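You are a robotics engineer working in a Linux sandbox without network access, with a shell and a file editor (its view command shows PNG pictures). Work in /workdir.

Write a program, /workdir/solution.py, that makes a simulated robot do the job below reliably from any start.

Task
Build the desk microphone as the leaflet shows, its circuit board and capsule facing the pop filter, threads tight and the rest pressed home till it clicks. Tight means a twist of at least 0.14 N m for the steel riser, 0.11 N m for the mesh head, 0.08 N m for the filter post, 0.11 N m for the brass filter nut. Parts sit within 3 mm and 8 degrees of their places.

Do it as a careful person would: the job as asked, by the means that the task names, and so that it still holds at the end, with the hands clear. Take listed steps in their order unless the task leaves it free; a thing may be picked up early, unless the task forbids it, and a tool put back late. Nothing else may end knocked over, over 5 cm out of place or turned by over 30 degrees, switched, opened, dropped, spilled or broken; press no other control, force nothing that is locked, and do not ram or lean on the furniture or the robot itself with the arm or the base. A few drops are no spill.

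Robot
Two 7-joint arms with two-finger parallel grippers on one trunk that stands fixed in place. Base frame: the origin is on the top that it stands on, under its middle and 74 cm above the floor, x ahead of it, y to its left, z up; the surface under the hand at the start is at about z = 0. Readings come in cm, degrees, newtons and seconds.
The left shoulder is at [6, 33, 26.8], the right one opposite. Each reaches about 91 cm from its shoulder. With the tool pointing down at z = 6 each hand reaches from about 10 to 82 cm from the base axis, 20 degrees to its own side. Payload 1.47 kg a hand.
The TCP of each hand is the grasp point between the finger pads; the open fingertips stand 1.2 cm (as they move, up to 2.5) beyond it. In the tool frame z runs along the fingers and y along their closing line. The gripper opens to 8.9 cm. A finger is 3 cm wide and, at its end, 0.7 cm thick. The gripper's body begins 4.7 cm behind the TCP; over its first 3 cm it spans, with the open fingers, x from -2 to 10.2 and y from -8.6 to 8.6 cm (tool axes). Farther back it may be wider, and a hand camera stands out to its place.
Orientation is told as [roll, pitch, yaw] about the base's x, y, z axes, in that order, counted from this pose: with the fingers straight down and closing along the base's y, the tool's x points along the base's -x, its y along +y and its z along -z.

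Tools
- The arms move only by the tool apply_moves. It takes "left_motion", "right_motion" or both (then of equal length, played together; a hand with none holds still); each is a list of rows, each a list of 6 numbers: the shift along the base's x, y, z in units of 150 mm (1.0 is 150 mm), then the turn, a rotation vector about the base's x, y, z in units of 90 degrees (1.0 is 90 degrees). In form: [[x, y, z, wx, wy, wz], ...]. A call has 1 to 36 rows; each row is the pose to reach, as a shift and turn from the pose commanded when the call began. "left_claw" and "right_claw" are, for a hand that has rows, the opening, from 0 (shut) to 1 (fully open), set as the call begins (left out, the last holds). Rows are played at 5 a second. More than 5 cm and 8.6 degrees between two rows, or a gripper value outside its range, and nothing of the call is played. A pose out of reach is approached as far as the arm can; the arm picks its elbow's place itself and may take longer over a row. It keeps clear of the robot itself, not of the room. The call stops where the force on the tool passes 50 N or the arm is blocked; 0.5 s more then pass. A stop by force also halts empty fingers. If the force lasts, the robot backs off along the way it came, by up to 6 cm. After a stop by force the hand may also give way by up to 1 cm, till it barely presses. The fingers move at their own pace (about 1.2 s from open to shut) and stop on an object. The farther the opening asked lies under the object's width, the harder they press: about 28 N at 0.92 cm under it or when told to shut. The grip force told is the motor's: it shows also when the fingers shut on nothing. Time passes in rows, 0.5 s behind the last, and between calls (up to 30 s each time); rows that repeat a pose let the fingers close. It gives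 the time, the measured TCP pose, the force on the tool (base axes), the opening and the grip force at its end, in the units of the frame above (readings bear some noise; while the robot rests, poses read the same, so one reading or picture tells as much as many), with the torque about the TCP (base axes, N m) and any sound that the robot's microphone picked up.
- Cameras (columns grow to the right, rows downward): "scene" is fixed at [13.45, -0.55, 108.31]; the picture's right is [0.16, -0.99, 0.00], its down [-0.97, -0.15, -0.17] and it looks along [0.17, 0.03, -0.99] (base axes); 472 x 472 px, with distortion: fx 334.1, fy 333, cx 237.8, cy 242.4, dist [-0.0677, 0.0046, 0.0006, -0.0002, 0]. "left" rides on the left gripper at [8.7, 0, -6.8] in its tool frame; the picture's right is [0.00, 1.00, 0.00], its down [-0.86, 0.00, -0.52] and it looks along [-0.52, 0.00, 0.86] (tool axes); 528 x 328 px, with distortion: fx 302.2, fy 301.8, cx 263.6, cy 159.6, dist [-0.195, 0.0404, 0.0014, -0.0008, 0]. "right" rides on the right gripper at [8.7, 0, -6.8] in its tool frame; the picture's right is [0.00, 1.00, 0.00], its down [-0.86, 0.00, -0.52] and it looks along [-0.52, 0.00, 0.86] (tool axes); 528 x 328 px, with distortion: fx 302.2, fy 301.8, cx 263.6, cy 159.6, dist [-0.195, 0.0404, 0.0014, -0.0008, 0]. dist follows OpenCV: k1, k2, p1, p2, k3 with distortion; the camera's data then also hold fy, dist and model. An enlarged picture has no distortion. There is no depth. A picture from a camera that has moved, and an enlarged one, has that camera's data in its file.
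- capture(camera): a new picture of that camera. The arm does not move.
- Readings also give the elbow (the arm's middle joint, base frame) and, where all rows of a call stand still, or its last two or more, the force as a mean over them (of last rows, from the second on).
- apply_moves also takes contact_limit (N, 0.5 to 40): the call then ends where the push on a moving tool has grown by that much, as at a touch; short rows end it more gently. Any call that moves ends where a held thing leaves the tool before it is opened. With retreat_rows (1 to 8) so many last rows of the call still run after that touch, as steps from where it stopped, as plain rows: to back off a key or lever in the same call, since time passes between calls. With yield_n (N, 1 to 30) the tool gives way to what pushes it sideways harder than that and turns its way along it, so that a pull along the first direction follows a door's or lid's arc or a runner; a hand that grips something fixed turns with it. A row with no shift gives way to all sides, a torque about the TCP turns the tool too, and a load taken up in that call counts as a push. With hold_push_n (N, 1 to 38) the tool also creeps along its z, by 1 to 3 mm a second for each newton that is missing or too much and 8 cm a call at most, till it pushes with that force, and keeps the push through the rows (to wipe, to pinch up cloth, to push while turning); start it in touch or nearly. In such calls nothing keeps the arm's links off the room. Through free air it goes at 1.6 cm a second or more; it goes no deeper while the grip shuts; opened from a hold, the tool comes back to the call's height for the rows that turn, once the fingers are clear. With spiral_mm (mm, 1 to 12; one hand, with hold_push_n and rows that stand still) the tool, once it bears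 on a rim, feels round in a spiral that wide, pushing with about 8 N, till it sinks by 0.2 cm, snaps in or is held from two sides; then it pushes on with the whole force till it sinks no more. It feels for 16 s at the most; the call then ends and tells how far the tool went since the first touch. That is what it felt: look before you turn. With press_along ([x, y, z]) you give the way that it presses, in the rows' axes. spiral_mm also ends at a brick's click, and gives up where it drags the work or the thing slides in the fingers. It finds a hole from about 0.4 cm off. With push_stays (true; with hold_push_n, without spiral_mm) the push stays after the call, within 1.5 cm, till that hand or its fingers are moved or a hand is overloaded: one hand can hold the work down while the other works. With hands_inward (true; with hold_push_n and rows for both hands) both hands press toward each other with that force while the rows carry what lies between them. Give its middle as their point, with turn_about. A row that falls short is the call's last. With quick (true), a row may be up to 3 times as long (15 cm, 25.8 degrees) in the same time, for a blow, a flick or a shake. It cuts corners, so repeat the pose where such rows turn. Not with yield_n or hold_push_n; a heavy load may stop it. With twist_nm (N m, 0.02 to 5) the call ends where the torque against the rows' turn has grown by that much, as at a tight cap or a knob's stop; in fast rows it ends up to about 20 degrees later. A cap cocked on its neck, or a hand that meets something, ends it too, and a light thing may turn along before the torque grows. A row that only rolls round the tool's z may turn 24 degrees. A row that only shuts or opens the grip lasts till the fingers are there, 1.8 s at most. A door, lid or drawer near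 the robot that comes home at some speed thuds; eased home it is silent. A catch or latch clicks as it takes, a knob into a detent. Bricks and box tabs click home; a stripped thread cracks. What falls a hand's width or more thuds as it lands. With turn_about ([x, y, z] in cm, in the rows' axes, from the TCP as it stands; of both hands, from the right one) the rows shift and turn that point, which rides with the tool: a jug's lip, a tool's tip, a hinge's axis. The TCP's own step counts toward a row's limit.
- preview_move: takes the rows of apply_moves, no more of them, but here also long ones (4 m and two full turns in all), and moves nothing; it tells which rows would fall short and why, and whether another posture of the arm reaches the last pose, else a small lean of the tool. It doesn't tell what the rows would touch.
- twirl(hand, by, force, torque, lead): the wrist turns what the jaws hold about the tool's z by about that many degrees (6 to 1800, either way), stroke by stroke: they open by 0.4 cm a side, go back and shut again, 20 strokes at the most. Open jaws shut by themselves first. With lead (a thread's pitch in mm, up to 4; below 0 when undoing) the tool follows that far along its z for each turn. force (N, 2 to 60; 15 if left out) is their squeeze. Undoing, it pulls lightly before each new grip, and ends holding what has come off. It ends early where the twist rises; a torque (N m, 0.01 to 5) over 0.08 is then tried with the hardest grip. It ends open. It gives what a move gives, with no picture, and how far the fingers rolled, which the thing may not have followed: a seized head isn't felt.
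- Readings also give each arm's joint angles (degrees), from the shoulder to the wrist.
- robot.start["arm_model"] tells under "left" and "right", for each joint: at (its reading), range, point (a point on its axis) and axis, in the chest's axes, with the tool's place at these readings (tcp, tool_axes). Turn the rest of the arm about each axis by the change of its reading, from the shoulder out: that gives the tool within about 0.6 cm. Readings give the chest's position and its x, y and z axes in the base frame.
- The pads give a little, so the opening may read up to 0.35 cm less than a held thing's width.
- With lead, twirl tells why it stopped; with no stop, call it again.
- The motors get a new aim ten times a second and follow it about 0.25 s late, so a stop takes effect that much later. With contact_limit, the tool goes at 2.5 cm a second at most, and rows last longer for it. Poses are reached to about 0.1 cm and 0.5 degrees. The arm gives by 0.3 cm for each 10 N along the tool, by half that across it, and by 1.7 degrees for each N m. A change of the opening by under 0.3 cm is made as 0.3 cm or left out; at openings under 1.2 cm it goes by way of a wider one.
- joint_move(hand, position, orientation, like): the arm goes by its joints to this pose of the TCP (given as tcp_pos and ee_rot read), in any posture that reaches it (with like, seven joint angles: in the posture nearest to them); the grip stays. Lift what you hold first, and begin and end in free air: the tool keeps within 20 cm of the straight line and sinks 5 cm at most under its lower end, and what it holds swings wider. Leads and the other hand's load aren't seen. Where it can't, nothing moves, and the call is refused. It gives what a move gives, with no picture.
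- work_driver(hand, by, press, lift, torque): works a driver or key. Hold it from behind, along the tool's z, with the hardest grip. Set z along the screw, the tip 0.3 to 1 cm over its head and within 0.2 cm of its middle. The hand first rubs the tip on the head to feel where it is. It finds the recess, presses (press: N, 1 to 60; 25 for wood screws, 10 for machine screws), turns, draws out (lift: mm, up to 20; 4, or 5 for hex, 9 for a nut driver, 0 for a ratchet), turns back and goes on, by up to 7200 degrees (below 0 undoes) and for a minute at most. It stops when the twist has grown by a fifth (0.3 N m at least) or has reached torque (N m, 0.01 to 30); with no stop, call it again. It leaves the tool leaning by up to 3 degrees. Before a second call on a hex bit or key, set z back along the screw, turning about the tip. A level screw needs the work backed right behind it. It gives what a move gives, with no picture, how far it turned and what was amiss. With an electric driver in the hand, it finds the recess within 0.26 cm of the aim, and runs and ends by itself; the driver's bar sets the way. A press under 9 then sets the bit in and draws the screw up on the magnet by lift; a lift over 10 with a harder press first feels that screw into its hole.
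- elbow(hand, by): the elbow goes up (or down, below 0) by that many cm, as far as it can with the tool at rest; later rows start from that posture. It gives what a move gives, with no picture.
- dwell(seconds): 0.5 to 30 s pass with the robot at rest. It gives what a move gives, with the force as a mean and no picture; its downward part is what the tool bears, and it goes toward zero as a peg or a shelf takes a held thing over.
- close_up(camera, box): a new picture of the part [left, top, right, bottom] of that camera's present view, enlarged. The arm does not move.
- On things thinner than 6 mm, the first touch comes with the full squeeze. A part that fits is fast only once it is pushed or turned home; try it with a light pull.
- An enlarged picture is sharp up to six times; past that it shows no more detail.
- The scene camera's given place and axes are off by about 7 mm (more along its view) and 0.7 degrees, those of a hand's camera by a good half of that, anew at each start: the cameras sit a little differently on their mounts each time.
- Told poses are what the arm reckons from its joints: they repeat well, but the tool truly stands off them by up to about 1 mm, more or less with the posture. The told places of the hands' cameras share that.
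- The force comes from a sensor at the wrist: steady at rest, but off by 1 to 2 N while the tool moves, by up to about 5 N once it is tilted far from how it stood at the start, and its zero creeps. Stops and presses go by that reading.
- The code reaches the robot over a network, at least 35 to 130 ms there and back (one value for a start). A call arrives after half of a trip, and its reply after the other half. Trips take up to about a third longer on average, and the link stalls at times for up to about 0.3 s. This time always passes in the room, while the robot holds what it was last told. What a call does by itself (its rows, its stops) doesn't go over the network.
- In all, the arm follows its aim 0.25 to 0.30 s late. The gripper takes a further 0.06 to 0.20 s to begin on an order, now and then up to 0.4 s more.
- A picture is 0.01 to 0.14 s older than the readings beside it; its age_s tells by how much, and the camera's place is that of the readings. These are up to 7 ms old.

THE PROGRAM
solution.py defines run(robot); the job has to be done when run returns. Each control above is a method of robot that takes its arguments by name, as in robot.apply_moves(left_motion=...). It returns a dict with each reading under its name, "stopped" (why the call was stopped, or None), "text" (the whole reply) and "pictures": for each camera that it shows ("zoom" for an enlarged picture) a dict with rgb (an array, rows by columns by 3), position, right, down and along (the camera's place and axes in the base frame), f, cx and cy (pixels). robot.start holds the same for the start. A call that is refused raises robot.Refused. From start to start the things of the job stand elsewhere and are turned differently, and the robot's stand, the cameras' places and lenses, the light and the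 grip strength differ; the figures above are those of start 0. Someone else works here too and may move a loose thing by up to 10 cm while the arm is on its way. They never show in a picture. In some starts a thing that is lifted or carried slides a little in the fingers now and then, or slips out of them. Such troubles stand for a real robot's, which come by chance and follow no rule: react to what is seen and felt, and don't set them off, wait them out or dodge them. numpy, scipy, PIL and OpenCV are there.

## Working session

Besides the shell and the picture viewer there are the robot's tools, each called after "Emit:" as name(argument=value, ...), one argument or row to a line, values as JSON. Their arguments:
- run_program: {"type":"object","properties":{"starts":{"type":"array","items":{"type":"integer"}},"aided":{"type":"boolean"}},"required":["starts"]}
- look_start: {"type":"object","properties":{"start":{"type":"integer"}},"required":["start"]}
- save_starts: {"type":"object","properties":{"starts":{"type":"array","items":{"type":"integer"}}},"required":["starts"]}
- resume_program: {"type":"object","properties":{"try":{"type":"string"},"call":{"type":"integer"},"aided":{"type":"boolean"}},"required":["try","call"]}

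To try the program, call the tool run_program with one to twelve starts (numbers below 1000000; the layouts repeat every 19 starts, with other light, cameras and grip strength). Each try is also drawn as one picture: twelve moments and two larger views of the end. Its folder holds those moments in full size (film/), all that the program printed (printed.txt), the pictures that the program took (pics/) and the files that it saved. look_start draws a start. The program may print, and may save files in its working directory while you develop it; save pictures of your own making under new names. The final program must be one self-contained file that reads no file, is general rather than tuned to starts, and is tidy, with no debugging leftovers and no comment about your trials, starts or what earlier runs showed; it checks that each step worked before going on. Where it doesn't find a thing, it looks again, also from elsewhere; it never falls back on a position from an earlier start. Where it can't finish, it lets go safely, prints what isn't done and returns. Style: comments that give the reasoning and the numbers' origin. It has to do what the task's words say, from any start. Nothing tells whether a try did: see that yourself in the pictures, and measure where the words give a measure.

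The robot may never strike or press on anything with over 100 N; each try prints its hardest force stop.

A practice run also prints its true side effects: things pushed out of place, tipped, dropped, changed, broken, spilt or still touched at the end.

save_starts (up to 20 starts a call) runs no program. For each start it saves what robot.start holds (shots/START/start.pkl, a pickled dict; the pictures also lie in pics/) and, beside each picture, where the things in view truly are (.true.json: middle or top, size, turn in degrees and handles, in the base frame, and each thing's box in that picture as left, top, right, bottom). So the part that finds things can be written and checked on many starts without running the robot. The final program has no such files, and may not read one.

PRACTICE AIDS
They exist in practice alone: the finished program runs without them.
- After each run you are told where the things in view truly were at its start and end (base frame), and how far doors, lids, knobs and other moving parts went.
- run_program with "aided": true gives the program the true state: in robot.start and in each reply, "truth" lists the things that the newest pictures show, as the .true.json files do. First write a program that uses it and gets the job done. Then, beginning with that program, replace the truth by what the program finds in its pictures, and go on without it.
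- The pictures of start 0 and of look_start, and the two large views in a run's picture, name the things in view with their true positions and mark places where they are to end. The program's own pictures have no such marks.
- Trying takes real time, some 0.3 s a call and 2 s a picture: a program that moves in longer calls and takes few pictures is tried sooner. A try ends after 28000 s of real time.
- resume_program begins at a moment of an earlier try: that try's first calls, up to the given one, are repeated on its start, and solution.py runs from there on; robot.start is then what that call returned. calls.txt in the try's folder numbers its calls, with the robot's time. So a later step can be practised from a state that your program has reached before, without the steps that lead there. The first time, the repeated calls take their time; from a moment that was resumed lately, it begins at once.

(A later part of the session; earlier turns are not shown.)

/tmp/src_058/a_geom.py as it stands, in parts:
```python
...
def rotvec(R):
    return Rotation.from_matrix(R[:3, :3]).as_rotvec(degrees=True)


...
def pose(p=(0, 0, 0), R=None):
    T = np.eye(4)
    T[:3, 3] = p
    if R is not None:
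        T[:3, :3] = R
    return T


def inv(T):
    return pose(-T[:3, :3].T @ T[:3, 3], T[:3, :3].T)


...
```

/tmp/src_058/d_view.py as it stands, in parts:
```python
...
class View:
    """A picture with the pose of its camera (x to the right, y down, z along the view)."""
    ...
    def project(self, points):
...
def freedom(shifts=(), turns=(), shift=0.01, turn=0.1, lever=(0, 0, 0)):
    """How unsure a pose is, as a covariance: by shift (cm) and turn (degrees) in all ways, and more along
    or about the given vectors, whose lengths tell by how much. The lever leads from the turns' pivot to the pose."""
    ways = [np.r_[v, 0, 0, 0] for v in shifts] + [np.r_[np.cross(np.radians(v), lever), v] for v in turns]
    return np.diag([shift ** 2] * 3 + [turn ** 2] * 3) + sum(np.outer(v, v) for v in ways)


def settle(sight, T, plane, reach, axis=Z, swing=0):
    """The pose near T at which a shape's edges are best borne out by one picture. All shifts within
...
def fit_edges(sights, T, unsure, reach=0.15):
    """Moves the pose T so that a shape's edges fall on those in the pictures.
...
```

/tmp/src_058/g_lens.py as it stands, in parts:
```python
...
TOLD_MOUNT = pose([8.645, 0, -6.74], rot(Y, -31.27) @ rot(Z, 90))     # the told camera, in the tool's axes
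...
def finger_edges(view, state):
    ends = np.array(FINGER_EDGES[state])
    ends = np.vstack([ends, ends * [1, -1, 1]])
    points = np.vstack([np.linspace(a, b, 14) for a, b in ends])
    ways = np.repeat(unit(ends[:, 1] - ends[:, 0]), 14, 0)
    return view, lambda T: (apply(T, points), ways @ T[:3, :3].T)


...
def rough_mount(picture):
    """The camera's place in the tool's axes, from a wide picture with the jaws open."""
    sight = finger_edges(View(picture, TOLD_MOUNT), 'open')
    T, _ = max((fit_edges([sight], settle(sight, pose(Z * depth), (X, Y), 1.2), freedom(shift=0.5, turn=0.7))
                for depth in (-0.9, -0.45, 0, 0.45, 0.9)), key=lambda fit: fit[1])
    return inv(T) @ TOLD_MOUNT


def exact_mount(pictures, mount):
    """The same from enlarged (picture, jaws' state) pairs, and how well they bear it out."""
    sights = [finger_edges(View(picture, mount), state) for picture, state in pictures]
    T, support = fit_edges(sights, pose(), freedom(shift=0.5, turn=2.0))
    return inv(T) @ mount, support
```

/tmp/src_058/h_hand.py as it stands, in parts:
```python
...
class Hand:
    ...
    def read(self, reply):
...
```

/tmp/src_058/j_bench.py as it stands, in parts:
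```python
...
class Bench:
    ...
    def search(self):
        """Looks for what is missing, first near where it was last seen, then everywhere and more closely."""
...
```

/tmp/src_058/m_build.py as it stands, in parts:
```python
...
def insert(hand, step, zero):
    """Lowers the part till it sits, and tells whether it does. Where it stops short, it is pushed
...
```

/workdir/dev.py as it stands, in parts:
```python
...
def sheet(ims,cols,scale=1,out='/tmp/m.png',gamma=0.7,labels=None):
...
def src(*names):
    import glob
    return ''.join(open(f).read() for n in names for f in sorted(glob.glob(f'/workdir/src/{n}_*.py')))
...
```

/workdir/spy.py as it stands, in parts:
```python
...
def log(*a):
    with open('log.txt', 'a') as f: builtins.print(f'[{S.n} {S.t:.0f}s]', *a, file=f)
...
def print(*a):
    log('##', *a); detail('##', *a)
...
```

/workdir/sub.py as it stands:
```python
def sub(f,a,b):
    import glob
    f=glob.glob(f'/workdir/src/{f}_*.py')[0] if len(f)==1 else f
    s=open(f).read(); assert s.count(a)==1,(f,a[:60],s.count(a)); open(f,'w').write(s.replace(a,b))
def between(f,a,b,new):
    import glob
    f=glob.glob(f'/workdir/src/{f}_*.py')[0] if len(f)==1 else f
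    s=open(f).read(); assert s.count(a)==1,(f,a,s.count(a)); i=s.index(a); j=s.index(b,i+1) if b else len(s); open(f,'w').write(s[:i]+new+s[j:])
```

Emit:
run_program(
  starts=[304],
  aided=true,
)

```text
start 304: the program ran to its end; ended at 457 s after 332 calls; force stops 0; side effects: none; picture: runs/059_start304/film.png
truly, at the start (base frame, cm): cast microphone foot middle [40.1, 6.7, 1.4], turned 8.0 degrees; circuit board middle [22.9, 11.4, 2.0], turned -117.0 degrees; blue body sleeve middle [34.0, 32.1, 2.5], turned -63.0 degrees; red trim ring middle [11.4, -12.9, 0.3], turned 95.0 degrees; pop filter middle [39.6, -26.0, 3.9], turned 148.0 degrees; steel riser middle [20.9, 6.2, 1.1], turned 6.0 degrees; shock mount middle [35.5, 41.6, 1.3], turned 99.0 degrees; microphone frame middle [18.6, -2.4, 2.0], turned 58.0 degrees; copper capsule deck middle [27.2, -18.5, 1.4], turned -92.0 degrees; gold capsule middle [52.7, -20.6, 0.7], turned -24.0 degrees; mesh head middle [49.5, -9.1, 2.1], turned 176.0 degrees; filter post middle [57.5, -6.2, 7.2], turned -81.0 degrees; brass filter nut middle [35.0, -5.5, 0.7], turned -67.0 degrees; leaflet middle [65.6, 23.6, 13.3], turned -84.0 degrees
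truly, at the end (base frame, cm): cast microphone foot middle [40.1, 6.7, 1.4], turned 8.0 degrees; circuit board middle [22.9, 11.4, 2.0], turned -117.0 degrees; blue body sleeve middle [34.0, 32.1, 2.5], turned -63.0 degrees; red trim ring middle [11.4, -12.9, 0.3], turned 95.0 degrees; pop filter middle [39.6, -26.0, 3.9], turned 148.0 degrees; steel riser middle [38.3, 5.4, 4.1], turned -127.0 degrees; shock mount middle [35.5, 41.6, 1.3], turned 99.0 degrees; microphone frame middle [18.6, -2.4, 2.0], turned 58.0 degrees; copper capsule deck middle [27.2, -18.5, 1.4], turned -92.0 degrees; gold capsule middle [52.7, -20.6, 0.7], turned -24.0 degrees; mesh head middle [49.5, -9.1, 2.1], turned 176.0 degrees; filter post middle [57.5, -6.2, 7.2], turned -81.0 degrees; brass filter nut middle [35.0, -5.5, 0.7], turned -67.0 degrees
truly, parts that move: solder station heat knob turns from 0 (shut) to 270 (open) degrees: 0 at the start, 0 to 0 on the way, 0 at the end
```

```bash
cd /workdir && cut -c1-170 runs/059_start304/log.txt | sed -n 1,75p; cat dev.py | head -60
```

```text
[12 18s]    calibrate left False [ 0.39 -0.28  0.8 ] [ 0.15 -0.62  0.29] [0.09 0.05]
[14 18s]    identify [41.  7.] foot 1.27 [-0.08  0.36 -0.05] tilt 0.1/0 yaw -0.6
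[15 18s]    identify [ 53. -13.] post 1.13 [0.06 0.16 0.  ] tilt 0.2/0
[16 18s]    identify [ 40. -26.] filter 1.36 [ 0.18  0.85 -0.05] tilt 0.1/0 yaw -0.5
[17 18s]    identify [21. 12.] board 1.26 [-0.21  0.47 -0.  ] tilt 0.0/0 yaw -0.2
[18 18s]    identify [20.  7.] riser 1.05 [-0.09  0.45 -0.  ] tilt 90.0/90
[19 18s]    identify [33. 33.] sleeve 1.46 [-0.15  0.56  0.  ] tilt 0.1/0
[20 18s]    identify [50. -9.] head 1.04 [-0.03  0.39 -0.07] tilt 90.0/90
[21 18s]    identify [ 53. -21.] capsule 1.32 [-0.01  0.55  0.03] tilt 98.9/99
[30 34s]    calibrate left False [-0.52 -0.39  0.76] [-0.34  1.28  0.15] [0.09 0.06]
[32 34s]    confirm riser False 1 1.05 [-0.08 -0.45 -0.05] tilt 90.0/90
[33 34s]    identify [35. 41.] mount 1.29 [-0.25 -0.46 -0.06] tilt 180.0/0
[34 34s]    identify [35. -8.] nut 1.26 [-0.53 -2.14  0.  ] tilt 0.0/0
[35 34s]    identify [33. 28.] None
[36 34s]    identify [20.  3.] riser 0.96 [-1.07 -1.8   0.  ] tilt 90.0/90
[37 34s]    identify [17. -6.] frame 0.95 [-1.16 -2.26 -0.05] tilt 90.0/90
[38 34s]    identify [40.  1.] None
[47 52s]    calibrate left False [-0.47 -0.29  0.81] [ 0.07  1.11 -0.03] [0.08 0.05]
[49 52s]    confirm riser False 1 0.96 [ 0.92 -1.8   0.54] tilt 90.0/90
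[50 52s]    confirm frame False 1 0.95 [ 0.98 -2.26  0.64] tilt 90.0/90
[51 52s]    confirm nut False 1 1.26 [ 0.46 -2.14  0.26] tilt 0.0/0
[52 52s]    identify [ 11. -12.] ring 1.34 [ 0.1  0.7 -0. ] tilt 0.1/0
[53 52s]    identify [19. -3.] frame 1.15 [-0.03  0.61 -0.05] tilt 90.0/90
[54 52s]    identify [ 27. -18.] deck 1.24 [ 0.02  0.82 -0.  ] tilt 0.0/0
[55 52s]    identify [21.  6.] riser 0.98 [-0.09  0.57  0.  ] tilt 90.0/90
[56 52s]    identify [36. 45.] None
[66 72s]    calibrate right True [-0.16 -0.12 -0.02] [ 0.05 -0.04  0.04] [0.02 0.  ]
[68 72s]    identify [35. -5.] nut 1.38 [-0.08  0.11  0.  ] tilt 0.0/0
[69 72s]    identify [ 27. -19.] None
[74 80s]    identify [ 27. -20.] None
[74 80s]    shut in []
[74 80s] TAKE riser left next_grips at [20.9  6.8  3. ] yaw -174 lean 24 w 2.20/3.39
[80 92s]    confirm ring True 1 1.26 [ 0.27  0.49 -0.  ] tilt 0.0/0
[81 92s]    identify [ 28. -19.] None
[82 92s]    identify [19. -1.] None
[83 92s]    identify [20. -4.] None
[86 98s]    confirm riser True 1 0.95 [ 0.1  -0.21 -0.  ] tilt 90.0/90
[87 98s]    confirm riser True 12 0.92 [ 0.1  -0.22 -0.  ] tilt 90.0/90
[90 106s]    taken w 2.17 [ 0.11  0.   -0.06] tilt 90.2/90
[97 125s]    put down ['[0.  0.1 0. ] tilt 0.0/0[44. 27.  3.]']
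[97 125s] TAKE riser left next_grips at [44. 27.  4.] yaw -204 lean 0 w 2.20/4.00
[105 132s]    confirm board True 1 1.14 [ 0.07  0.63 -0.  ] tilt 0.0/0 yaw -0.4
[106 132s]    confirm nut True 1 1.24 [ 0.54  0.58 -0.  ] tilt 0.0/0
[107 132s]    identify [17. -5.] None
[110 137s]    confirm riser True 12 1.03 [ 0.06 -0.27 -0.  ] tilt 0.0/0
[113 143s]    taken w 2.17 [ 0.05 -0.04 -0.  ] tilt 0.0/0
[116 148s]    foot 0.47 [ 0.01 -0.32  0.03] tilt 0.2/0 yaw 0.7
[117 148s]    held 0.46 [ 0.06 -0.05  0.02] tilt 0.1/0 -> [-0.09 -0.32 -0.01] tilt 2.2/0
[118 148s]    target 0.39 [ 0.15 -0.28 -0.01]
[124 165s]    inserted True in 4 calls; z -0.09 [ 0.02 -0.35  0.03] tilt 0.2/0
[166 256s]    turned riser 1072 twist 0.210
[167 258s]    BUILT riser [0.15 0.33 0.01] tilt 0.2/0
[167 258s] TAKE mount left next_grips at [35.4 41.4  2.7] yaw -120 lean 35 w 5.78/7.58
[175 265s]    confirm post True 1 1.08 [-0.05  1.42 -0.  ] tilt 0.1/0
[176 265s]    identify [37. 42.] None
[176 265s] ## Setback: the post has been moved.
[176 265s] TAKE mount left next_grips at [35.4 41.4  2.7] yaw -120 lean 35 w 5.78/7.58
[181 269s]    identify [37. 42.] None
[184 273s]    identify [36. 43.] None
[185 273s]    confirm mount True 11 1.10 [ 1.55  0.18 -1.32] tilt 120.3/0
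[185 273s] ## Setback: the mount lies otherwise than it seemed.
[185 273s] TAKE mount left shifting_grips at [36.4 43.2  3.4] yaw -82 lean 0 w 5.78/7.58
[193 283s]    identify [35. 41.] None
[196 287s]    confirm mount True 1 1.13 [ 1.32  0.39 -1.31] tilt 120.3/0
[197 287s]    confirm mount True 11 1.15 [ 1.37  0.4  -1.31] tilt 120.3/0
[197 287s] ## Setback: the mount lies otherwise than it seemed.
[197 287s] TAKE mount left next_grips at [35.9 42.7  3. ] yaw -241 lean 35 w 5.78/7.58
[205 299s]    confirm mount True 1 1.18 [0.11 0.18 0.05] tilt 0.0/0
[205 299s] ## Setback: the mount has been moved.
[205 299s] TAKE mount left next_grips at [35.4 41.4  3.9] yaw -140 lean 0 w 4.60/6.40
[210 303s]    confirm frame True 1 0.88 [-0.27  0.93  0.04] tilt 90.0/90
[210 303s] ## Setback: the frame has been moved.
[210 303s] TAKE mount left next_grips at [35.4 41.4  3.9] yaw -140 lean 0 w 4.60/6.40
[215 306s]    confirm filter True 1 1.16 [-0.28  1.91  0.04] tilt 0.0/0 yaw 0.3
[215 306s] ## Setback: the filter has been moved.
import pickle,glob,numpy as np,cv2
from PIL import Image
np.set_printoptions(precision=3,suppress=True,linewidth=170)
def data(run):
    D=pickle.load(open(run+'/data.pkl','rb'))
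    for d in D: d['z']['rgb']=cv2.imdecode(d['z']['rgb'],1)
    return D
def sheet(ims,cols,scale=1,out='/tmp/m.png',gamma=0.7,labels=None):
    ims=[np.array(i) for i in ims]
    ims=[cv2.resize((255*(i/255.)**gamma).astype(np.uint8),None,fx=scale,fy=scale,interpolation=cv2.INTER_AREA if scale<1 else cv2.INTER_CUBIC) for i in ims]
    h=max(i.shape[0] for i in ims); w=max(i.shape[1] for i in ims)
    W=np.zeros((h*((len(ims)+cols-1)//cols),w*cols,3),np.uint8)
    for k,i in enumerate(ims):
        if i.ndim==2: i=np.dstack([i]*3)
        if labels: i=cv2.putText(np.ascontiguousarray(i),str(labels[k]),(2,11),0,.4,(255,255,0),1)
        W[k//cols*h:k//cols*h+i.shape[0],k%cols*w:k%cols*w+i.shape[1]]=i
    Image.fromarray(W).save(out)
def src(*names):
    import glob
    return ''.join(open(f).read() for n in names for f in sorted(glob.glob(f'/workdir/src/{n}_*.py')))
def views(run):
    return pickle.load(open(f'/workdir/runs/{run}/views.pkl','rb'))
LOADER='''
def mkview(d):
    v=View(dict(rgb=cv2.imdecode(d['jpg'],1),f=d['f'][0],fy=d['f'][1],cx=d['c'][0],cy=d['c'][1],dist=d['dist']),d['T']@d['mount'])
    v.blocked=v.cover(finger_solids(d['opening']),d['T'],0.01*v.focal[0]); return v
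def draw(v,solids,T,im=None,col=(255,0,0),others=()):
    im=v.rgb.copy() if im is None else im
    p,_=edges_of(solids,v,others)[1](T)
    for u in v.project(p).round().astype(int): cv2.circle(im,tuple(u.tolist()),1,col,-1) if abs(u).max()<5000 else 0
    return im
'''
```

```bash
cd /workdir && cat src/d_view.py | sed -n 60,189p; cat runs/058_start304/pics/007_left.json; echo; cat runs/058_start304/pics/008_zoom.json; grep -h "calibrate" runs/05[0-7]_start*/log.txt | awk '{print $5}' | sort | uniq -c; grep "calibrate.*False" runs/0[3-5]*_start*/log.txt | cut -c1-150
```

```text
    def normals(self, points, ways):
        """The pixels of edge points, and the directions across their edges."""
        pixels = self.project(points)
        return pixels, unit(self.project(points + 0.01 * ways) - pixels)[:, ::-1] * [1, -1]

    def nearest_edges(self, pixels, across, reach):
        """For each point: how far across its edge the best edge of the picture lies, and how clear it is."""
        steps = np.arange(-reach - 1, reach + 1.01, 0.5)
        lines = pixels[:, None] + across[:, None] * steps[:, None]
        profile = 0
        for aside in (-2, 0, 2):    # the mean along the edge calms the grain
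            at = (lines + aside * (across[:, ::-1] * [1, -1])[:, None]).astype(np.float32)
            profile = profile + cv2.remap(self.tone, at, None, cv2.INTER_LINEAR, None, cv2.BORDER_REPLICATE) / 3
        slope = np.linalg.norm(profile[:, 2:] - profile[:, :-2], axis=2)
        before, here, after, steps = slope[:, :-2], slope[:, 1:-1], slope[:, 2:], steps[2:-2]
        merit = (here >= before) * (here >= after) * here / (here + FAINT) * np.exp(-(steps / reach) ** 2)
        best = np.arange(len(merit)), merit.argmax(1)
        a, b, c = before[best], here[best], after[best]
        offset = steps[best[1]] + 0.5 * np.clip(0.5 * (a - c) / (a - 2 * b + c - 1e-9), -1, 1)
        return offset, b * b / (b * b + FAINT ** 2) * (merit[best] > 0)

    def edge_field(self, blur):
        """The edges' directions as complex numbers of twice their angle, up to 1 long. Texture and
        grain point all ways and so cancel out; an edge counts the same whichever side is the brighter."""
        if blur not in self.fields:
            soft = cv2.GaussianBlur(self.tone, (0, 0), 0.8)
            du, dv = cv2.Sobel(soft, -1, 1, 0) / 8, cv2.Sobel(soft, -1, 0, 1) / 8
            field = np.dstack([(du * du - dv * dv).sum(2), 2 * (du * dv).sum(2)])
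            field /= (du * du + dv * dv).sum(2)[..., None] + (0.6 * FAINT) ** 2
            crest = cv2.Canny((du * 1000).astype(np.int16), (dv * 1000).astype(np.int16), 30, 50, L2gradient=True)
            field[self.blocked | (crest == 0)] = 0
            field = cv2.GaussianBlur(field, (0, 0), blur) * np.float32(2.3 * blur)     # 1 again on a clean edge
            field /= np.maximum(np.linalg.norm(field, axis=2, keepdims=True), 1)
            field = cv2.copyMakeBorder(field, 1, 1, 1, 1, cv2.BORDER_CONSTANT, value=0)
            self.fields[blur] = field.view(np.complex64)[..., 0]
        return self.fields[blur]

    def support(self, pixels, across, blur):
        """How well the picture bears out an edge at each of these points, from -1 to 1."""
        u, v = np.moveaxis(np.clip(pixels + 1.5, 0, [WIDTH + 1, HEIGHT + 1]).astype(np.int16), -1, 0)
        return (self.edge_field(blur)[v, u] * (across[..., 0] - 1j * across[..., 1]).astype(np.complex64) ** 2).real


FAINT = 0.25    # a slope of View.tone per pixel, some three times that of the grain


def disc(radius):
    return cv2.getStructuringElement(cv2.MORPH_ELLIPSE, (2 * int(radius) + 1,) * 2)


def paint(patches, shape):
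    mask = np.zeros(shape, np.uint8)
    for patch in patches:
        corners = np.clip(patch * 8, -2e5, 2e5).astype(np.int32)
        cv2.fillConvexPoly(mask, cv2.convexHull(corners), 1, cv2.LINE_8, 3)
    return mask


def freedom(shifts=(), turns=(), shift=0.01, turn=0.1, lever=(0, 0, 0)):
    """How unsure a pose is, as a covariance: by shift (cm) and turn (degrees) in all ways, and more along
    or about the given vectors, whose lengths tell by how much. The lever leads from the turns' pivot to the pose."""
    ways = [np.r_[v, 0, 0, 0] for v in shifts] + [np.r_[np.cross(np.radians(v), lever), v] for v in turns]
    return np.diag([shift ** 2] * 3 + [turn ** 2] * 3) + sum(np.outer(v, v) for v in ways)


def settle(sight, T, plane, reach, axis=Z, swing=0):
    """The pose near T at which a shape's edges are best borne out by one picture. All shifts within
    reach along the plane's two vectors are tried, with all turns within swing about the axis."""
    view, edges = sight
    points, ways = edges(T)
    seen = np.flatnonzero(view.shows(view.project(points), -20))
    if len(seen) < 8:
        return T
    seen = seen[::max(1, len(seen) // 120)]
    points, ways, middle = points[seen], ways[seen], points[seen].mean(0)
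    step = max(2.0 / view.scale(middle), reach / 10)
    line = np.arange(-int(reach / step), int(reach / step) + 1) * step
    grid = np.stack(np.meshgrid(line, line), -1).reshape(-1, 2)
    grid = grid[np.hypot(*grid.T) <= reach + step / 2]
    shifts = (view.project(middle + grid @ np.array(plane)) - view.project(middle)).astype(np.float32)
    count = int(np.radians(swing) * np.linalg.norm(points - middle, axis=1).max() / (1.5 * step))
    best = -np.inf, T
    for angle in np.linspace(-swing, swing, 2 * count + 1) if count else [0]:
        R = rot(axis, angle)
        pixels, across = view.normals(middle + (points - middle) @ R.T, ways @ R.T)
        merit = view.support(pixels.astype(np.float32) + shifts[:, None], across, 1.8).mean(1)
        merit -= 0.03 * ((grid ** 2).sum(1) / reach ** 2 + (angle / max(swing, 1)) ** 2)    # of equals, the nearest
        if merit.max() > best[0]:
            best = merit.max(), shifted(turned(T, R, middle), grid[merit.argmax()] @ np.array(plane))
    return best[1]


def fit_edges(sights, T, unsure, reach=0.15):
    """Moves the pose T so that a shape's edges fall on those in the pictures.

    sights: (view, edges) pairs, where edges(T) gives the points and directions to be seen.
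    reach: how far off (cm) the edges may be at first. Returns the pose, and how well the
    pictures bear out its edges (0 for a wrong pose, 0.5 to 1 for a right one).
    """
    stiffness, moved, support = np.linalg.inv(unsure), np.zeros(6), []
    for k, reach in enumerate(np.minimum(reach, [1, 0.12, 0.08, 0.06, 0.04, 0.04])):
        if k % 3 == 0:
            drawn, drawn_at = [edges(T) for _, edges in sights], inv(T)
        rows, misses, weights, support = [], [], [], []
        for (view, _), (points, ways) in zip(sights, drawn):
            points, ways = apply(T @ drawn_at, points), ways @ (T @ drawn_at)[:3, :3].T
            seen = view.shows(view.project(points))
            if seen.sum() < 8:
                continue
            points, (pixels, across) = points[seen], view.normals(points[seen], ways[seen])
            scale = view.scale(points.mean(0))
            near = max(reach * scale, 2.0)
            offset, clear = view.nearest_edges(pixels, across, near)
            clear *= np.clip(view.support(pixels + across * offset[:, None], across, 1.0), 0, 1)
            support.append(view.support(pixels, across, 1.0))
            pull = np.stack([((view.project(points + 0.01 * e) - pixels) * across).sum(1) for e in np.eye(3)], 1) * 100
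            rows.append(np.c_[pull, np.radians(np.cross(points - T[:3, 3], pull))] / scale)
            misses.append(offset / scale)
            # The errors of a picture's points go together; they count as 20 readings of 0.02 cm each.
            weights.append(clear / (1 + (offset / (0.4 * near)) ** 2) * 20 / len(points) / max(0.02, reach / 3) ** 2)
        if not rows:
            return T, 0.0
        J, miss, weight = np.vstack(rows), np.concatenate(misses), np.concatenate(weights)
        step = np.linalg.solve(J.T @ (J * weight[:, None]) + stiffness, J.T @ (weight * miss) - stiffness @ moved)
        moved += step
        T = pose(T[:3, 3] + step[:3], rot(step[3:]) @ T[:3, :3])
    return T, float(np.concatenate(support).mean())


{"position": [70.02, 22.04, 46.02], "right": [-0.0055, -1.0, -0.0006], "down": [-0.9312, 0.0049, 0.3645], "along": [-0.3645, 0.0026, -0.9312], "f": 302.2, "cx": 263.6, "cy": 159.6, "fy": 301.8, "dist": [-0.195, 0.0404, 0.0014, -0.0008, 0], "model": "radial", "age_s": 0.072}
{"position": [70.02, 22.04, 46.02], "right": [-0.0055, -1.0, -0.0007], "down": [-0.9312, 0.0049, 0.3644], "along": [-0.3644, 0.0026, -0.9312], "f": 507.9, "cx": -41.3, "cy": -32.7, "age_s": 0.061}      4 False
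    146 True
runs/033_start4/log.txt:[12 18s]    calibrate left False [ 0.5   0.12 -0.53] [-1.5  -1.    1.35] [0.14 0.06]
runs/044_start29/log.txt:[39 55s]    calibrate right False [ 0.21 -0.25  1.13] [-0.31 -0.65  0.08] [-0.01  0.  ]
runs/044_start29/log.txt:[53 67s]    calibrate right False [ 0.4  -0.28  0.81] [-0.05 -0.86  0.06] [-0.03  0.  ]
runs/044_start29/log.txt:[64 77s]    calibrate right False [-0.43 -0.28  0.78] [-0.01  0.85 -0.27] [-0.03  0.  ]
runs/047_start40/log.txt:[42 58s]    calibrate right False [ 0.49 -0.06  0.14] [ 0.3  -1.43  0.78] [-0.05 -0.03]
runs/047_start40/log.txt:[59 72s]    calibrate right False [-0.77 -0.17 -0.05] [-0.13  1.07 -0.81] [-0.06 -0.03]
runs/047_start40/log.txt:[76 86s]    calibrate right False [ 0.23  0.12 -0.06] [ 1.1  -0.77 -0.18] [-0.05 -0.02]
runs/050_start76/log.txt:[40 56s]    calibrate right False [0.66 0.23 0.39] [-0.38 -1.25  0.23] [0.1  0.06]
runs/050_start86/log.txt:[41 61s]    calibrate right False [-0.15 -0.15  0.32] [-0.94  1.27  0.51] [0.06 0.03]
runs/052_start92/log.txt:[12 17s]    calibrate left False [ 0.37  0.05 -0.21] [-1.04  0.54  1.18] [-0.02  0.01]
runs/055_start226/log.txt:[39 58s]    calibrate right False [-0.59 -0.41  0.46] [ 0.18  0.55 -0.24] [-0.09 -0.03]
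runs/059_start304/log.txt:[12 18s]    calibrate left False [ 0.39 -0.28  0.8 ] [ 0.15 -0.62  0.29] [0.09 0.05]
runs/059_start304/log.txt:[30 34s]    calibrate left False [-0.52 -0.39  0.76] [-0.34  1.28  0.15] [0.09 0.06]
runs/059_start304/log.txt:[47 52s]    calibrate left False [-0.47 -0.29  0.81] [ 0.07  1.11 -0.03] [0.08 0.05]
```

```bash
cd /workdir && cat > /tmp/cal.py <<'E'
import dev, json, cv2, numpy as np, glob
exec(dev.src('a','b','c','d','e','f','g'))
def load(run,n):
    d=json.load(open(f'runs/{run}/pics/{n}.json')); d=d.get('camera',d) if isinstance(d.get('camera'),dict) else d
    d['rgb']=cv2.imread(f'runs/{run}/pics/{n}.png')[...,::-1].copy(); return d
E
cat > /tmp/t.py <<'E'
exec(open('/tmp/cal.py').read())
run='058_start304'
ims=[]
for w,zs in (('007_left',('008_zoom','010_zoom','012_zoom')),('069_right',('070_zoom','071_zoom','073_zoom'))):
    p=load(run,w); m=rough_mount(p); print((inv(TOLD_MOUNT)@m)[:3,3], rotvec(inv(TOLD_MOUNT)@m))
    pics=[(load(run,z),s) for z,s in zip(zs,('open','open','shut'))]
    e,sup=exact_mount(pics,m); print((inv(TOLD_MOUNT)@e)[:3,3], rotvec(inv(TOLD_MOUNT)@e),sup)
    for q,s,mm in [(p,'open',m)]+[(a,b,e) for a,b in pics]:
        v=View(q,mm); im=v.rgb.copy(); im=(255*(im/255.)**0.55).astype(np.uint8)
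        for u in v.project(finger_edges(v,s)[1](pose())[0]).round().astype(int): cv2.circle(im,tuple(u.tolist()),1,(255,0,0),-1)
        ims.append(im)
dev.sheet(ims,4,0.9,gamma=1)
E
OMP_NUM_THREADS=1 timeout 200 python3 -c "import sys; sys.path.insert(0,'.'); exec(open('/tmp/t.py').read())"
```

```text
[ 0.256 -0.307  0.818] [ 0.041 -0.053  0.074]
[ 0.355 -0.282  0.803] [ 0.155 -0.48   0.203] 0.29058992862701416
[-0.149 -0.147 -0.018] [-0.042 -0.054  0.04 ]
[-0.161 -0.115 -0.023] [ 0.057 -0.05   0.039] 0.8492998480796814
```

View /tmp/m.png

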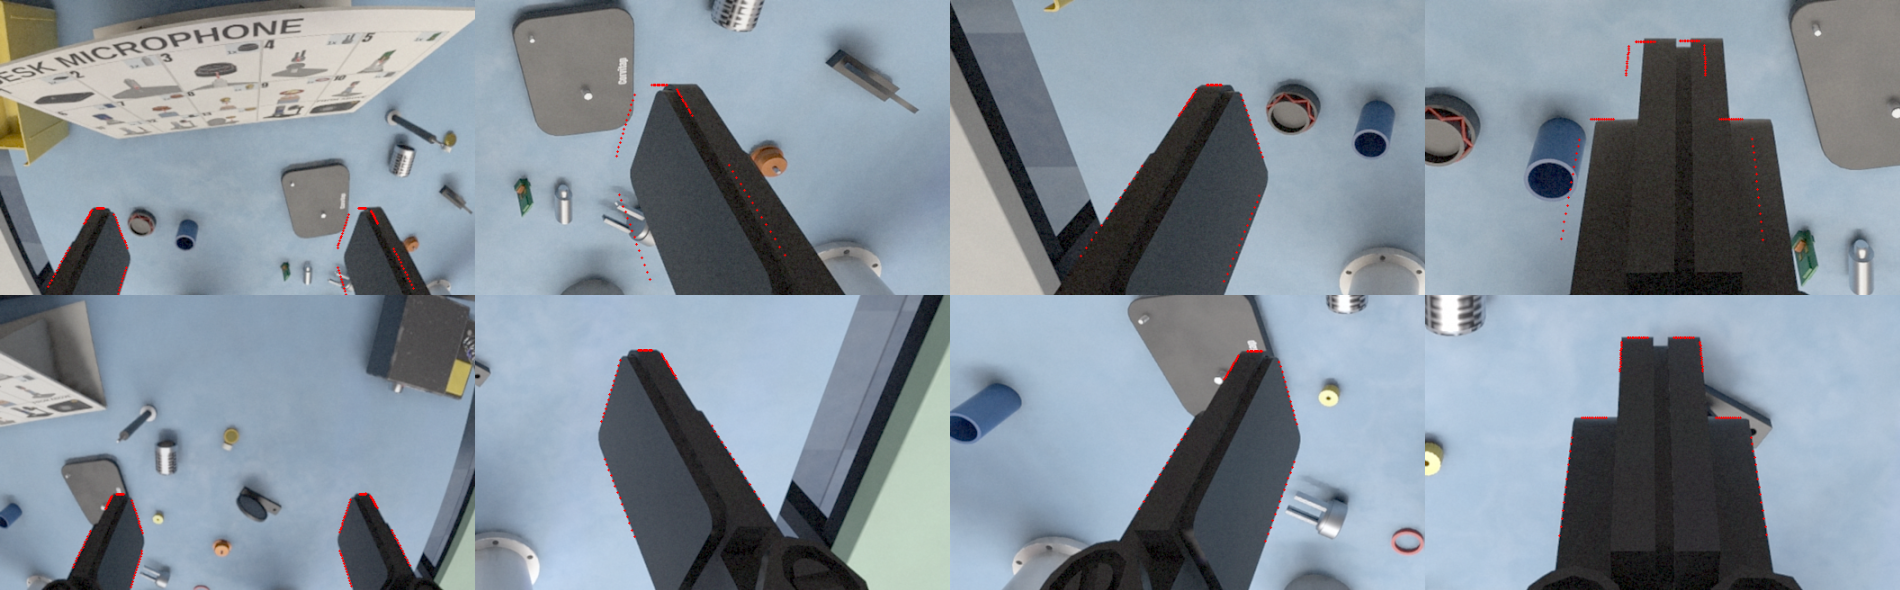

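```bash
cd /workdir && python3 - <<'E'
import re,glob,numpy as np
np.set_printoptions(precision=2,suppress=True)
seen={}
for f in glob.glob('runs/0[3-5]*_start*/log.txt'):
    s=f.split('start')[1].split('/')[0]
    for l in open(f):
        m=re.search(r'calibrate (\w+) True \[(.*?)\] \[(.*?)\]',l)
        if m: seen[s,m[1]]=np.r_[np.array(m[2].split(),float),np.array(m[3].split(),float)]
A=np.array(list(seen.values())); print(len(A),A.std(0),A.min(0),A.max(0),sep='\n')
print(np.sort(A[:,2])[[0,1,2,3,4,-5,-4,-3,-2,-1]])
E
ls shots | wc -l; ls shots | tr '\n' ' '; for r in 033_start4 044_start29 047_start40 050_start76 050_start86 052_start92 055_start226; do grep -H calibrate runs/$r/log.txt | cut -c1-130; done
```

```text
249
[0.21 0.24 0.48 0.24 0.27 0.22]
[-0.47 -0.62 -0.96 -0.77 -0.61 -0.58]
[0.57 0.54 1.2  0.58 0.9  0.6 ]
[-0.96 -0.95 -0.95 -0.95 -0.94  0.93  0.99  1.02  1.07  1.2 ]
19
0 1 10 11 12 13 14 15 16 17 18 2 3 4 5 6 7 8 9 runs/033_start4/log.txt:[12 18s]    calibrate left False [ 0.5   0.12 -0.53] [-1.5  -1.    1.35] [0.14 0.06]
runs/033_start4/log.txt:[26 34s]    calibrate left True [0.53 0.53 0.21] [ 0.24  0.03 -0.1 ] [0.13 0.06]
runs/033_start4/log.txt:[49 65s]    calibrate right True [ 0.15  0.47 -0.31] [ 0.34  0.27 -0.14] [0.13 0.06]
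runs/044_start29/log.txt:[12 16s]    calibrate left True [ 0.06 -0.04  0.53] [ 0.35 -0.05  0.26] [0.07 0.03]
runs/044_start29/log.txt:[39 55s]    calibrate right False [ 0.21 -0.25  1.13] [-0.31 -0.65  0.08] [-0.01  0.  ]
runs/044_start29/log.txt:[53 67s]    calibrate right False [ 0.4  -0.28  0.81] [-0.05 -0.86  0.06] [-0.03  0.  ]
runs/044_start29/log.txt:[64 77s]    calibrate right False [-0.43 -0.28  0.78] [-0.01  0.85 -0.27] [-0.03  0.  ]
runs/047_start40/log.txt:[12 16s]    calibrate left True [-0.24 -0.07 -0.04] [ 0.11 -0.1  -0.01] [-0.  0.]
runs/047_start40/log.txt:[42 58s]    calibrate right False [ 0.49 -0.06  0.14] [ 0.3  -1.43  0.78] [-0.05 -0.03]
runs/047_start40/log.txt:[59 72s]    calibrate right False [-0.77 -0.17 -0.05] [-0.13  1.07 -0.81] [-0.06 -0.03]
runs/047_start40/log.txt:[76 86s]    calibrate right False [ 0.23  0.12 -0.06] [ 1.1  -0.77 -0.18] [-0.05 -0.02]
runs/050_start76/log.txt:[12 18s]    calibrate left True [-0.29  0.18  0.13] [ 0.11  0.32 -0.1 ] [0.09 0.06]
runs/050_start76/log.txt:[40 56s]    calibrate right False [0.66 0.23 0.39] [-0.38 -1.25  0.23] [0.1  0.06]
runs/050_start76/log.txt:[58 68s]    calibrate right True [0.18 0.39 0.59] [ 0.25  0.14 -0.02] [0.09 0.05]
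runs/050_start86/log.txt:[12 16s]    calibrate left True [-0.08  0.26  0.52] [ 0.03 -0.13  0.11] [0.02 0.01]
runs/050_start86/log.txt:[41 61s]    calibrate right False [-0.15 -0.15  0.32] [-0.94  1.27  0.51] [0.06 0.03]
runs/050_start86/log.txt:[54 74s]    calibrate right True [0.23 0.17 0.68] [0.19 0.36 0.07] [0.05 0.02]
runs/052_start92/log.txt:[12 17s]    calibrate left False [ 0.37  0.05 -0.21] [-1.04  0.54  1.18] [-0.02  0.01]
runs/052_start92/log.txt:[33 42s]    calibrate left True [0.57 0.49 0.35] [0.36 0.88 0.08] [-0.03  0.01]
runs/052_start92/log.txt:[58 68s]    calibrate right True [0.16 0.11 0.19] [-0.14  0.13  0.21] [0.03 0.03]
runs/055_start226/log.txt:[12 19s]    calibrate left True [0.22 0.1  0.2 ] [0.11 0.58 0.09] [-0.03 -0.01]
runs/055_start226/log.txt:[39 58s]    calibrate right False [-0.59 -0.41  0.46] [ 0.18  0.55 -0.24] [-0.09 -0.03]
runs/055_start226/log.txt:[50 68s]    calibrate right True [-0.12 -0.24  1.02] [ 0.21 -0.21 -0.3 ] [-0.1  -0.03]
```

```bash
cd /workdir && sed -n 1,58p src/d_view.py && cat > /tmp/t.py <<'E'
exec(open('/tmp/cal.py').read())
import os,pickle
sets=[]; have=set()
for run in sorted(os.listdir('runs'),reverse=True):
    if not os.path.isdir(f'runs/{run}/pics') or int(run[:3])<33: continue
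    s=run.split('start')[-1]
    if s in have: continue
    names=sorted((os.path.basename(p)[:-4] for p in glob.glob(f'runs/{run}/pics/*.png')),key=lambda n:int(n.split('_')[0]))
    names=[n for n in names if 0<int(n.split('_')[0])<130]
    got=0
    for i in range(len(names)-5):
        k=[n.split('_')[1] for n in names[i:i+6]]; num=[int(n.split('_')[0]) for n in names[i:i+6]]
        if k[0]!='zoom' and k[1:4]==['zoom']*3 and k[4]==k[0]==k[5]:
            sets.append((run,names[i:i+4])); got+=1
    if got: have.add(s)
print(len(sets),len(have)); pickle.dump(sets,open('/tmp/calsets.pkl','wb'))
E
OMP_NUM_THREADS=1 timeout 200 python3 -c "import sys; sys.path.insert(0,'.'); exec(open('/tmp/t.py').read())"
```

```text
# ======================================================================================
# Pictures, and fitting a known shape to the edges in them.
# ======================================================================================
WIDTH, HEIGHT = 528, 328    # px, of every picture from a hand's camera


class View:
    """A picture with the pose of its camera (x to the right, y down, z along the view)."""

    def __init__(self, picture, camera):
        self.rgb = picture['rgb']
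        self.camera, self.eye = camera, camera[:3, 3]
        self.focal = np.array([picture['f'], picture.get('fy', picture['f'])], float)
        self.centre = np.array([picture['cx'], picture['cy']], float)
        self.dist = np.array(picture.get('dist', np.zeros(5)), float)
        # The root evens out the grain, so that an edge counts alike in light and shade.
        self.tone = np.sqrt(cv2.GaussianBlur(self.rgb.astype(np.float32), (0, 0), 1.0) + 4)
        self.blocked = np.zeros((HEIGHT, WIDTH), bool)      # where the hand hides the room
        self.plate = np.zeros((HEIGHT, WIDTH), bool)        # where the foot's plate serves as the background
        self.fields = {}

    def project(self, points):
        q = (np.asarray(points, float) - self.eye) @ self.camera[:3, :3]
        xy = q[..., :2] / np.maximum(q[..., 2:], 0.5)
        if self.dist.any():
            k1, k2, p1, p2, _ = self.dist
            x, y = xy[..., 0], xy[..., 1]
            r2 = np.minimum(x * x + y * y, 2.0)     # the lens model ends just outside the picture
            grow = 1 + k1 * r2 + k2 * r2 * r2 + 2 * p1 * y + 2 * p2 * x
            xy = np.stack([x * grow + p2 * r2, y * grow + p1 * r2], -1)
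        return xy * self.focal + self.centre

    def at_height(self, pixel, z):
        """The point at height z that this pixel shows."""
        flat = ((np.asarray(pixel, float) - self.centre) / self.focal).reshape(1, 1, 2)
        ray = self.camera[:3, :3] @ [*cv2.undistortPoints(flat, np.eye(3), self.dist).ravel(), 1]
        return self.eye + ray * (z - self.eye[2]) / min(ray[2], -0.05)

    def scale(self, point):
        """Pixels per cm at that point."""
        return self.focal[0] / max((point - self.eye) @ self.camera[:3, 2], 1.0)

    def shows(self, pixels, margin=3):
        """Which pixels lie in the picture, and not behind the hand."""
        inside = ((pixels >= margin) & (pixels < [WIDTH - 1 - margin, HEIGHT - 1 - margin])).all(-1)
        at = np.clip(pixels + 0.5, 0, [WIDTH - 1, HEIGHT - 1]).astype(int)
        return inside & ~self.blocked[at[..., 1], at[..., 0]]

    def outline(self, solids, T):
        """The convex patches that a shape at the pose T covers in the picture."""
        patches = []
        for solid, S in placed(solids, T):
            pieces = apply(S, solid.pieces)
            patches += list(self.project(pieces[((pieces - self.eye) @ self.camera[:3, 2]).min(1) > 0.5]))
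        return patches

    def cover(self, solids, T, grow=0):
        mask = paint(self.outline(solids, T), (HEIGHT, WIDTH))
317 149
```

```bash
cd /workdir && python3 - <<'E'
from sub import *
between('g','def rough_mount(picture):','def exact_mount','''def rough_mount(picture):
    """The camera's place in the tool's axes, from a wide picture with the jaws open. Along its view it is off
    by 0.5 cm as a rule, across that by half as much; over four times as far is searched."""
    sight = finger_edges(View(picture, TOLD_MOUNT), 'open')
    right, down, along = TOLD_MOUNT[:3, :3].T
    fits = [fit_edges([sight], settle(sight, pose(along * depth), (right, down), 1.2), freedom(shift=0.5, turn=0.7))
            for depth in np.arange(-2.4, 2.5, 0.15)]
    return inv(max(fits, key=lambda fit: fit[1])[0]) @ TOLD_MOUNT


''')
E
cat > /tmp/t.py <<'E'
exec(open('/tmp/cal.py').read())
import pickle,time
sets=pickle.load(open('/tmp/calsets.pkl','rb'))
out=[]; t0=time.time()
for run,names in sets:
    p=load(run,names[0]); m=rough_mount(p)
    pics=[(load(run,z),s) for z,s in zip(names[1:],('open','open','shut'))]
    e,sup=exact_mount(pics,m); D=inv(TOLD_MOUNT)@e
    out.append((run,names[0],sup,*D[:3,3],*rotvec(D),np.linalg.norm((e-m)[:3,3])))
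    if sup<0.7 or abs(D[2,3])>1.05: print(run,names[0],'%.2f'%sup,D[:3,3],rotvec(D),(inv(TOLD_MOUNT)@m)[:3,3])
print(time.time()-t0); A=np.array([o[2:] for o in out]); print(A.mean(0),A.std(0),A.min(0),A.max(0),sep='\n')
E
OMP_NUM_THREADS=1 timeout 560 python3 -c "import sys; sys.path.insert(0,'.'); exec(open('/tmp/t.py').read())"
```

```text
059_start304 007_left 0.83 [-0.019 -0.178  1.249] [0.096 0.156 0.125] [-0.029 -0.182  1.243]
059_start304 028_left 0.84 [-0.02  -0.174  1.221] [0.127 0.162 0.154] [ 0.001 -0.208  1.229]
059_start304 048_left 0.79 [-0.032 -0.164  1.244] [0.162 0.2   0.111] [-0.019 -0.171  1.249]
058_start309 045_right 0.01 [-0.121 -0.133  0.608] [-0.211 -0.293  0.168] [-0.111 -0.135  0.606]
057_start260 007_left 0.83 [0.291 0.043 1.074] [-0.184  0.108  0.179] [0.277 0.054 1.061]
053_start201 007_left 0.81 [-0.23   0.54   1.156] [ 0.668 -0.506  0.412] [-0.335  0.485  1.181]
053_start200 077_left 0.60 [-1.116  0.489 -1.433] [ 0.686 -0.124  0.07 ] [-1.139  0.367 -1.394]
052_start105 051_right 0.11 [-0.075  0.12  -0.201] [ 0.036 -0.062 -0.098] [-0.046  0.083 -0.144]
048_start38 042_right 0.84 [-0.285  0.03   1.198] [ 0.055 -0.46  -0.145] [-0.339  0.016  1.198]
047_start40 103_left 0.00 [-0.335 -0.071 -0.083] [ 0.107  0.356 -0.13 ] [-0.335 -0.071 -0.083]
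044_start29 040_right 0.81 [-0.042 -0.18   1.225] [-0.033  0.211 -0.184] [ 0.031 -0.18   1.217]
044_start29 056_right 0.83 [-0.05  -0.168  1.183] [ 0.061  0.248 -0.205] [-0.007 -0.186  1.18 ]
044_start29 069_right 0.79 [-0.025 -0.172  1.228] [-0.007  0.112 -0.168] [ 0.013 -0.166  1.227]
145.62473034858704
[ 0.811  0.017  0.03   0.008  0.056  0.063 -0.009  0.05 ]
[0.082 0.222 0.241 0.512 0.243 0.266 0.222 0.025]
[ 0.    -1.116 -0.618 -1.433 -0.774 -0.612 -0.579  0.   ]
[0.88  0.574 0.54  1.249 0.686 0.906 0.603 0.154]
```

```bash
cd /workdir && cat > /tmp/t.py <<'E'
exec(open('/tmp/cal.py').read())
import pickle,time
sets=pickle.load(open('/tmp/calsets.pkl','rb'))
ims=[]
for run,names in sets:
    if run not in('053_start200',) and (run,names[0]) not in (('047_start40','103_left'),('058_start309','045_right')) and not (run=='047_start40' and 'right' in names[0]): continue
    p=load(run,names[0]); m=rough_mount(p)
    pics=[(load(run,z),s) for z,s in zip(names[1:],('open','open','shut'))]
    e,sup=exact_mount(pics,m); D=inv(TOLD_MOUNT)@e
    print(run,names,'%.2f'%sup,D[:3,3],rotvec(D))
    if run=='053_start200' or '309' in run:
      for q,s,mm in [(p,'open',m)]+[(a,b,e) for a,b in pics]:
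        v=View(q,mm); im=v.rgb.copy(); im=(255*(im/255.)**0.55).astype(np.uint8)
        for u in v.project(finger_edges(v,s)[1](pose())[0]).round().astype(int): cv2.circle(im,tuple(u.tolist()),1,(255,0,0),-1)
        ims.append(im)
dev.sheet(ims,4,0.7,gamma=1)
E
OMP_NUM_THREADS=1 timeout 560 python3 -c "import sys; sys.path.insert(0,'.'); exec(open('/tmp/t.py').read())"
```

```text
058_start309 ['045_right', '046_zoom', '047_zoom', '049_zoom'] 0.01 [-0.121 -0.133  0.608] [-0.211 -0.293  0.168]
053_start200 ['007_left', '008_zoom', '009_zoom', '012_zoom'] 0.86 [-0.149  0.009 -0.658] [ 0.071 -0.001 -0.084]
053_start200 ['045_right', '046_zoom', '047_zoom', '050_zoom'] 0.82 [ 0.489 -0.107 -0.282] [0.093 0.048 0.019]
053_start200 ['077_left', '078_zoom', '079_zoom', '080_zoom'] 0.60 [-1.116  0.489 -1.433] [ 0.686 -0.124  0.07 ]
047_start40 ['044_right', '045_zoom', '046_zoom', '048_zoom'] 0.83 [-0.298 -0.16  -0.703] [ 0.426  0.214 -0.091]
047_start40 ['063_right', '064_zoom', '065_zoom', '068_zoom'] 0.86 [-0.297 -0.136 -0.708] [ 0.541  0.207 -0.089]
047_start40 ['083_right', '084_zoom', '085_zoom', '087_zoom'] 0.78 [-0.29  -0.137 -0.701] [ 0.504  0.156 -0.07 ]
047_start40 ['103_left', '104_zoom', '105_zoom', '107_zoom'] 0.00 [-0.335 -0.071 -0.083] [ 0.107  0.356 -0.13 ]
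```

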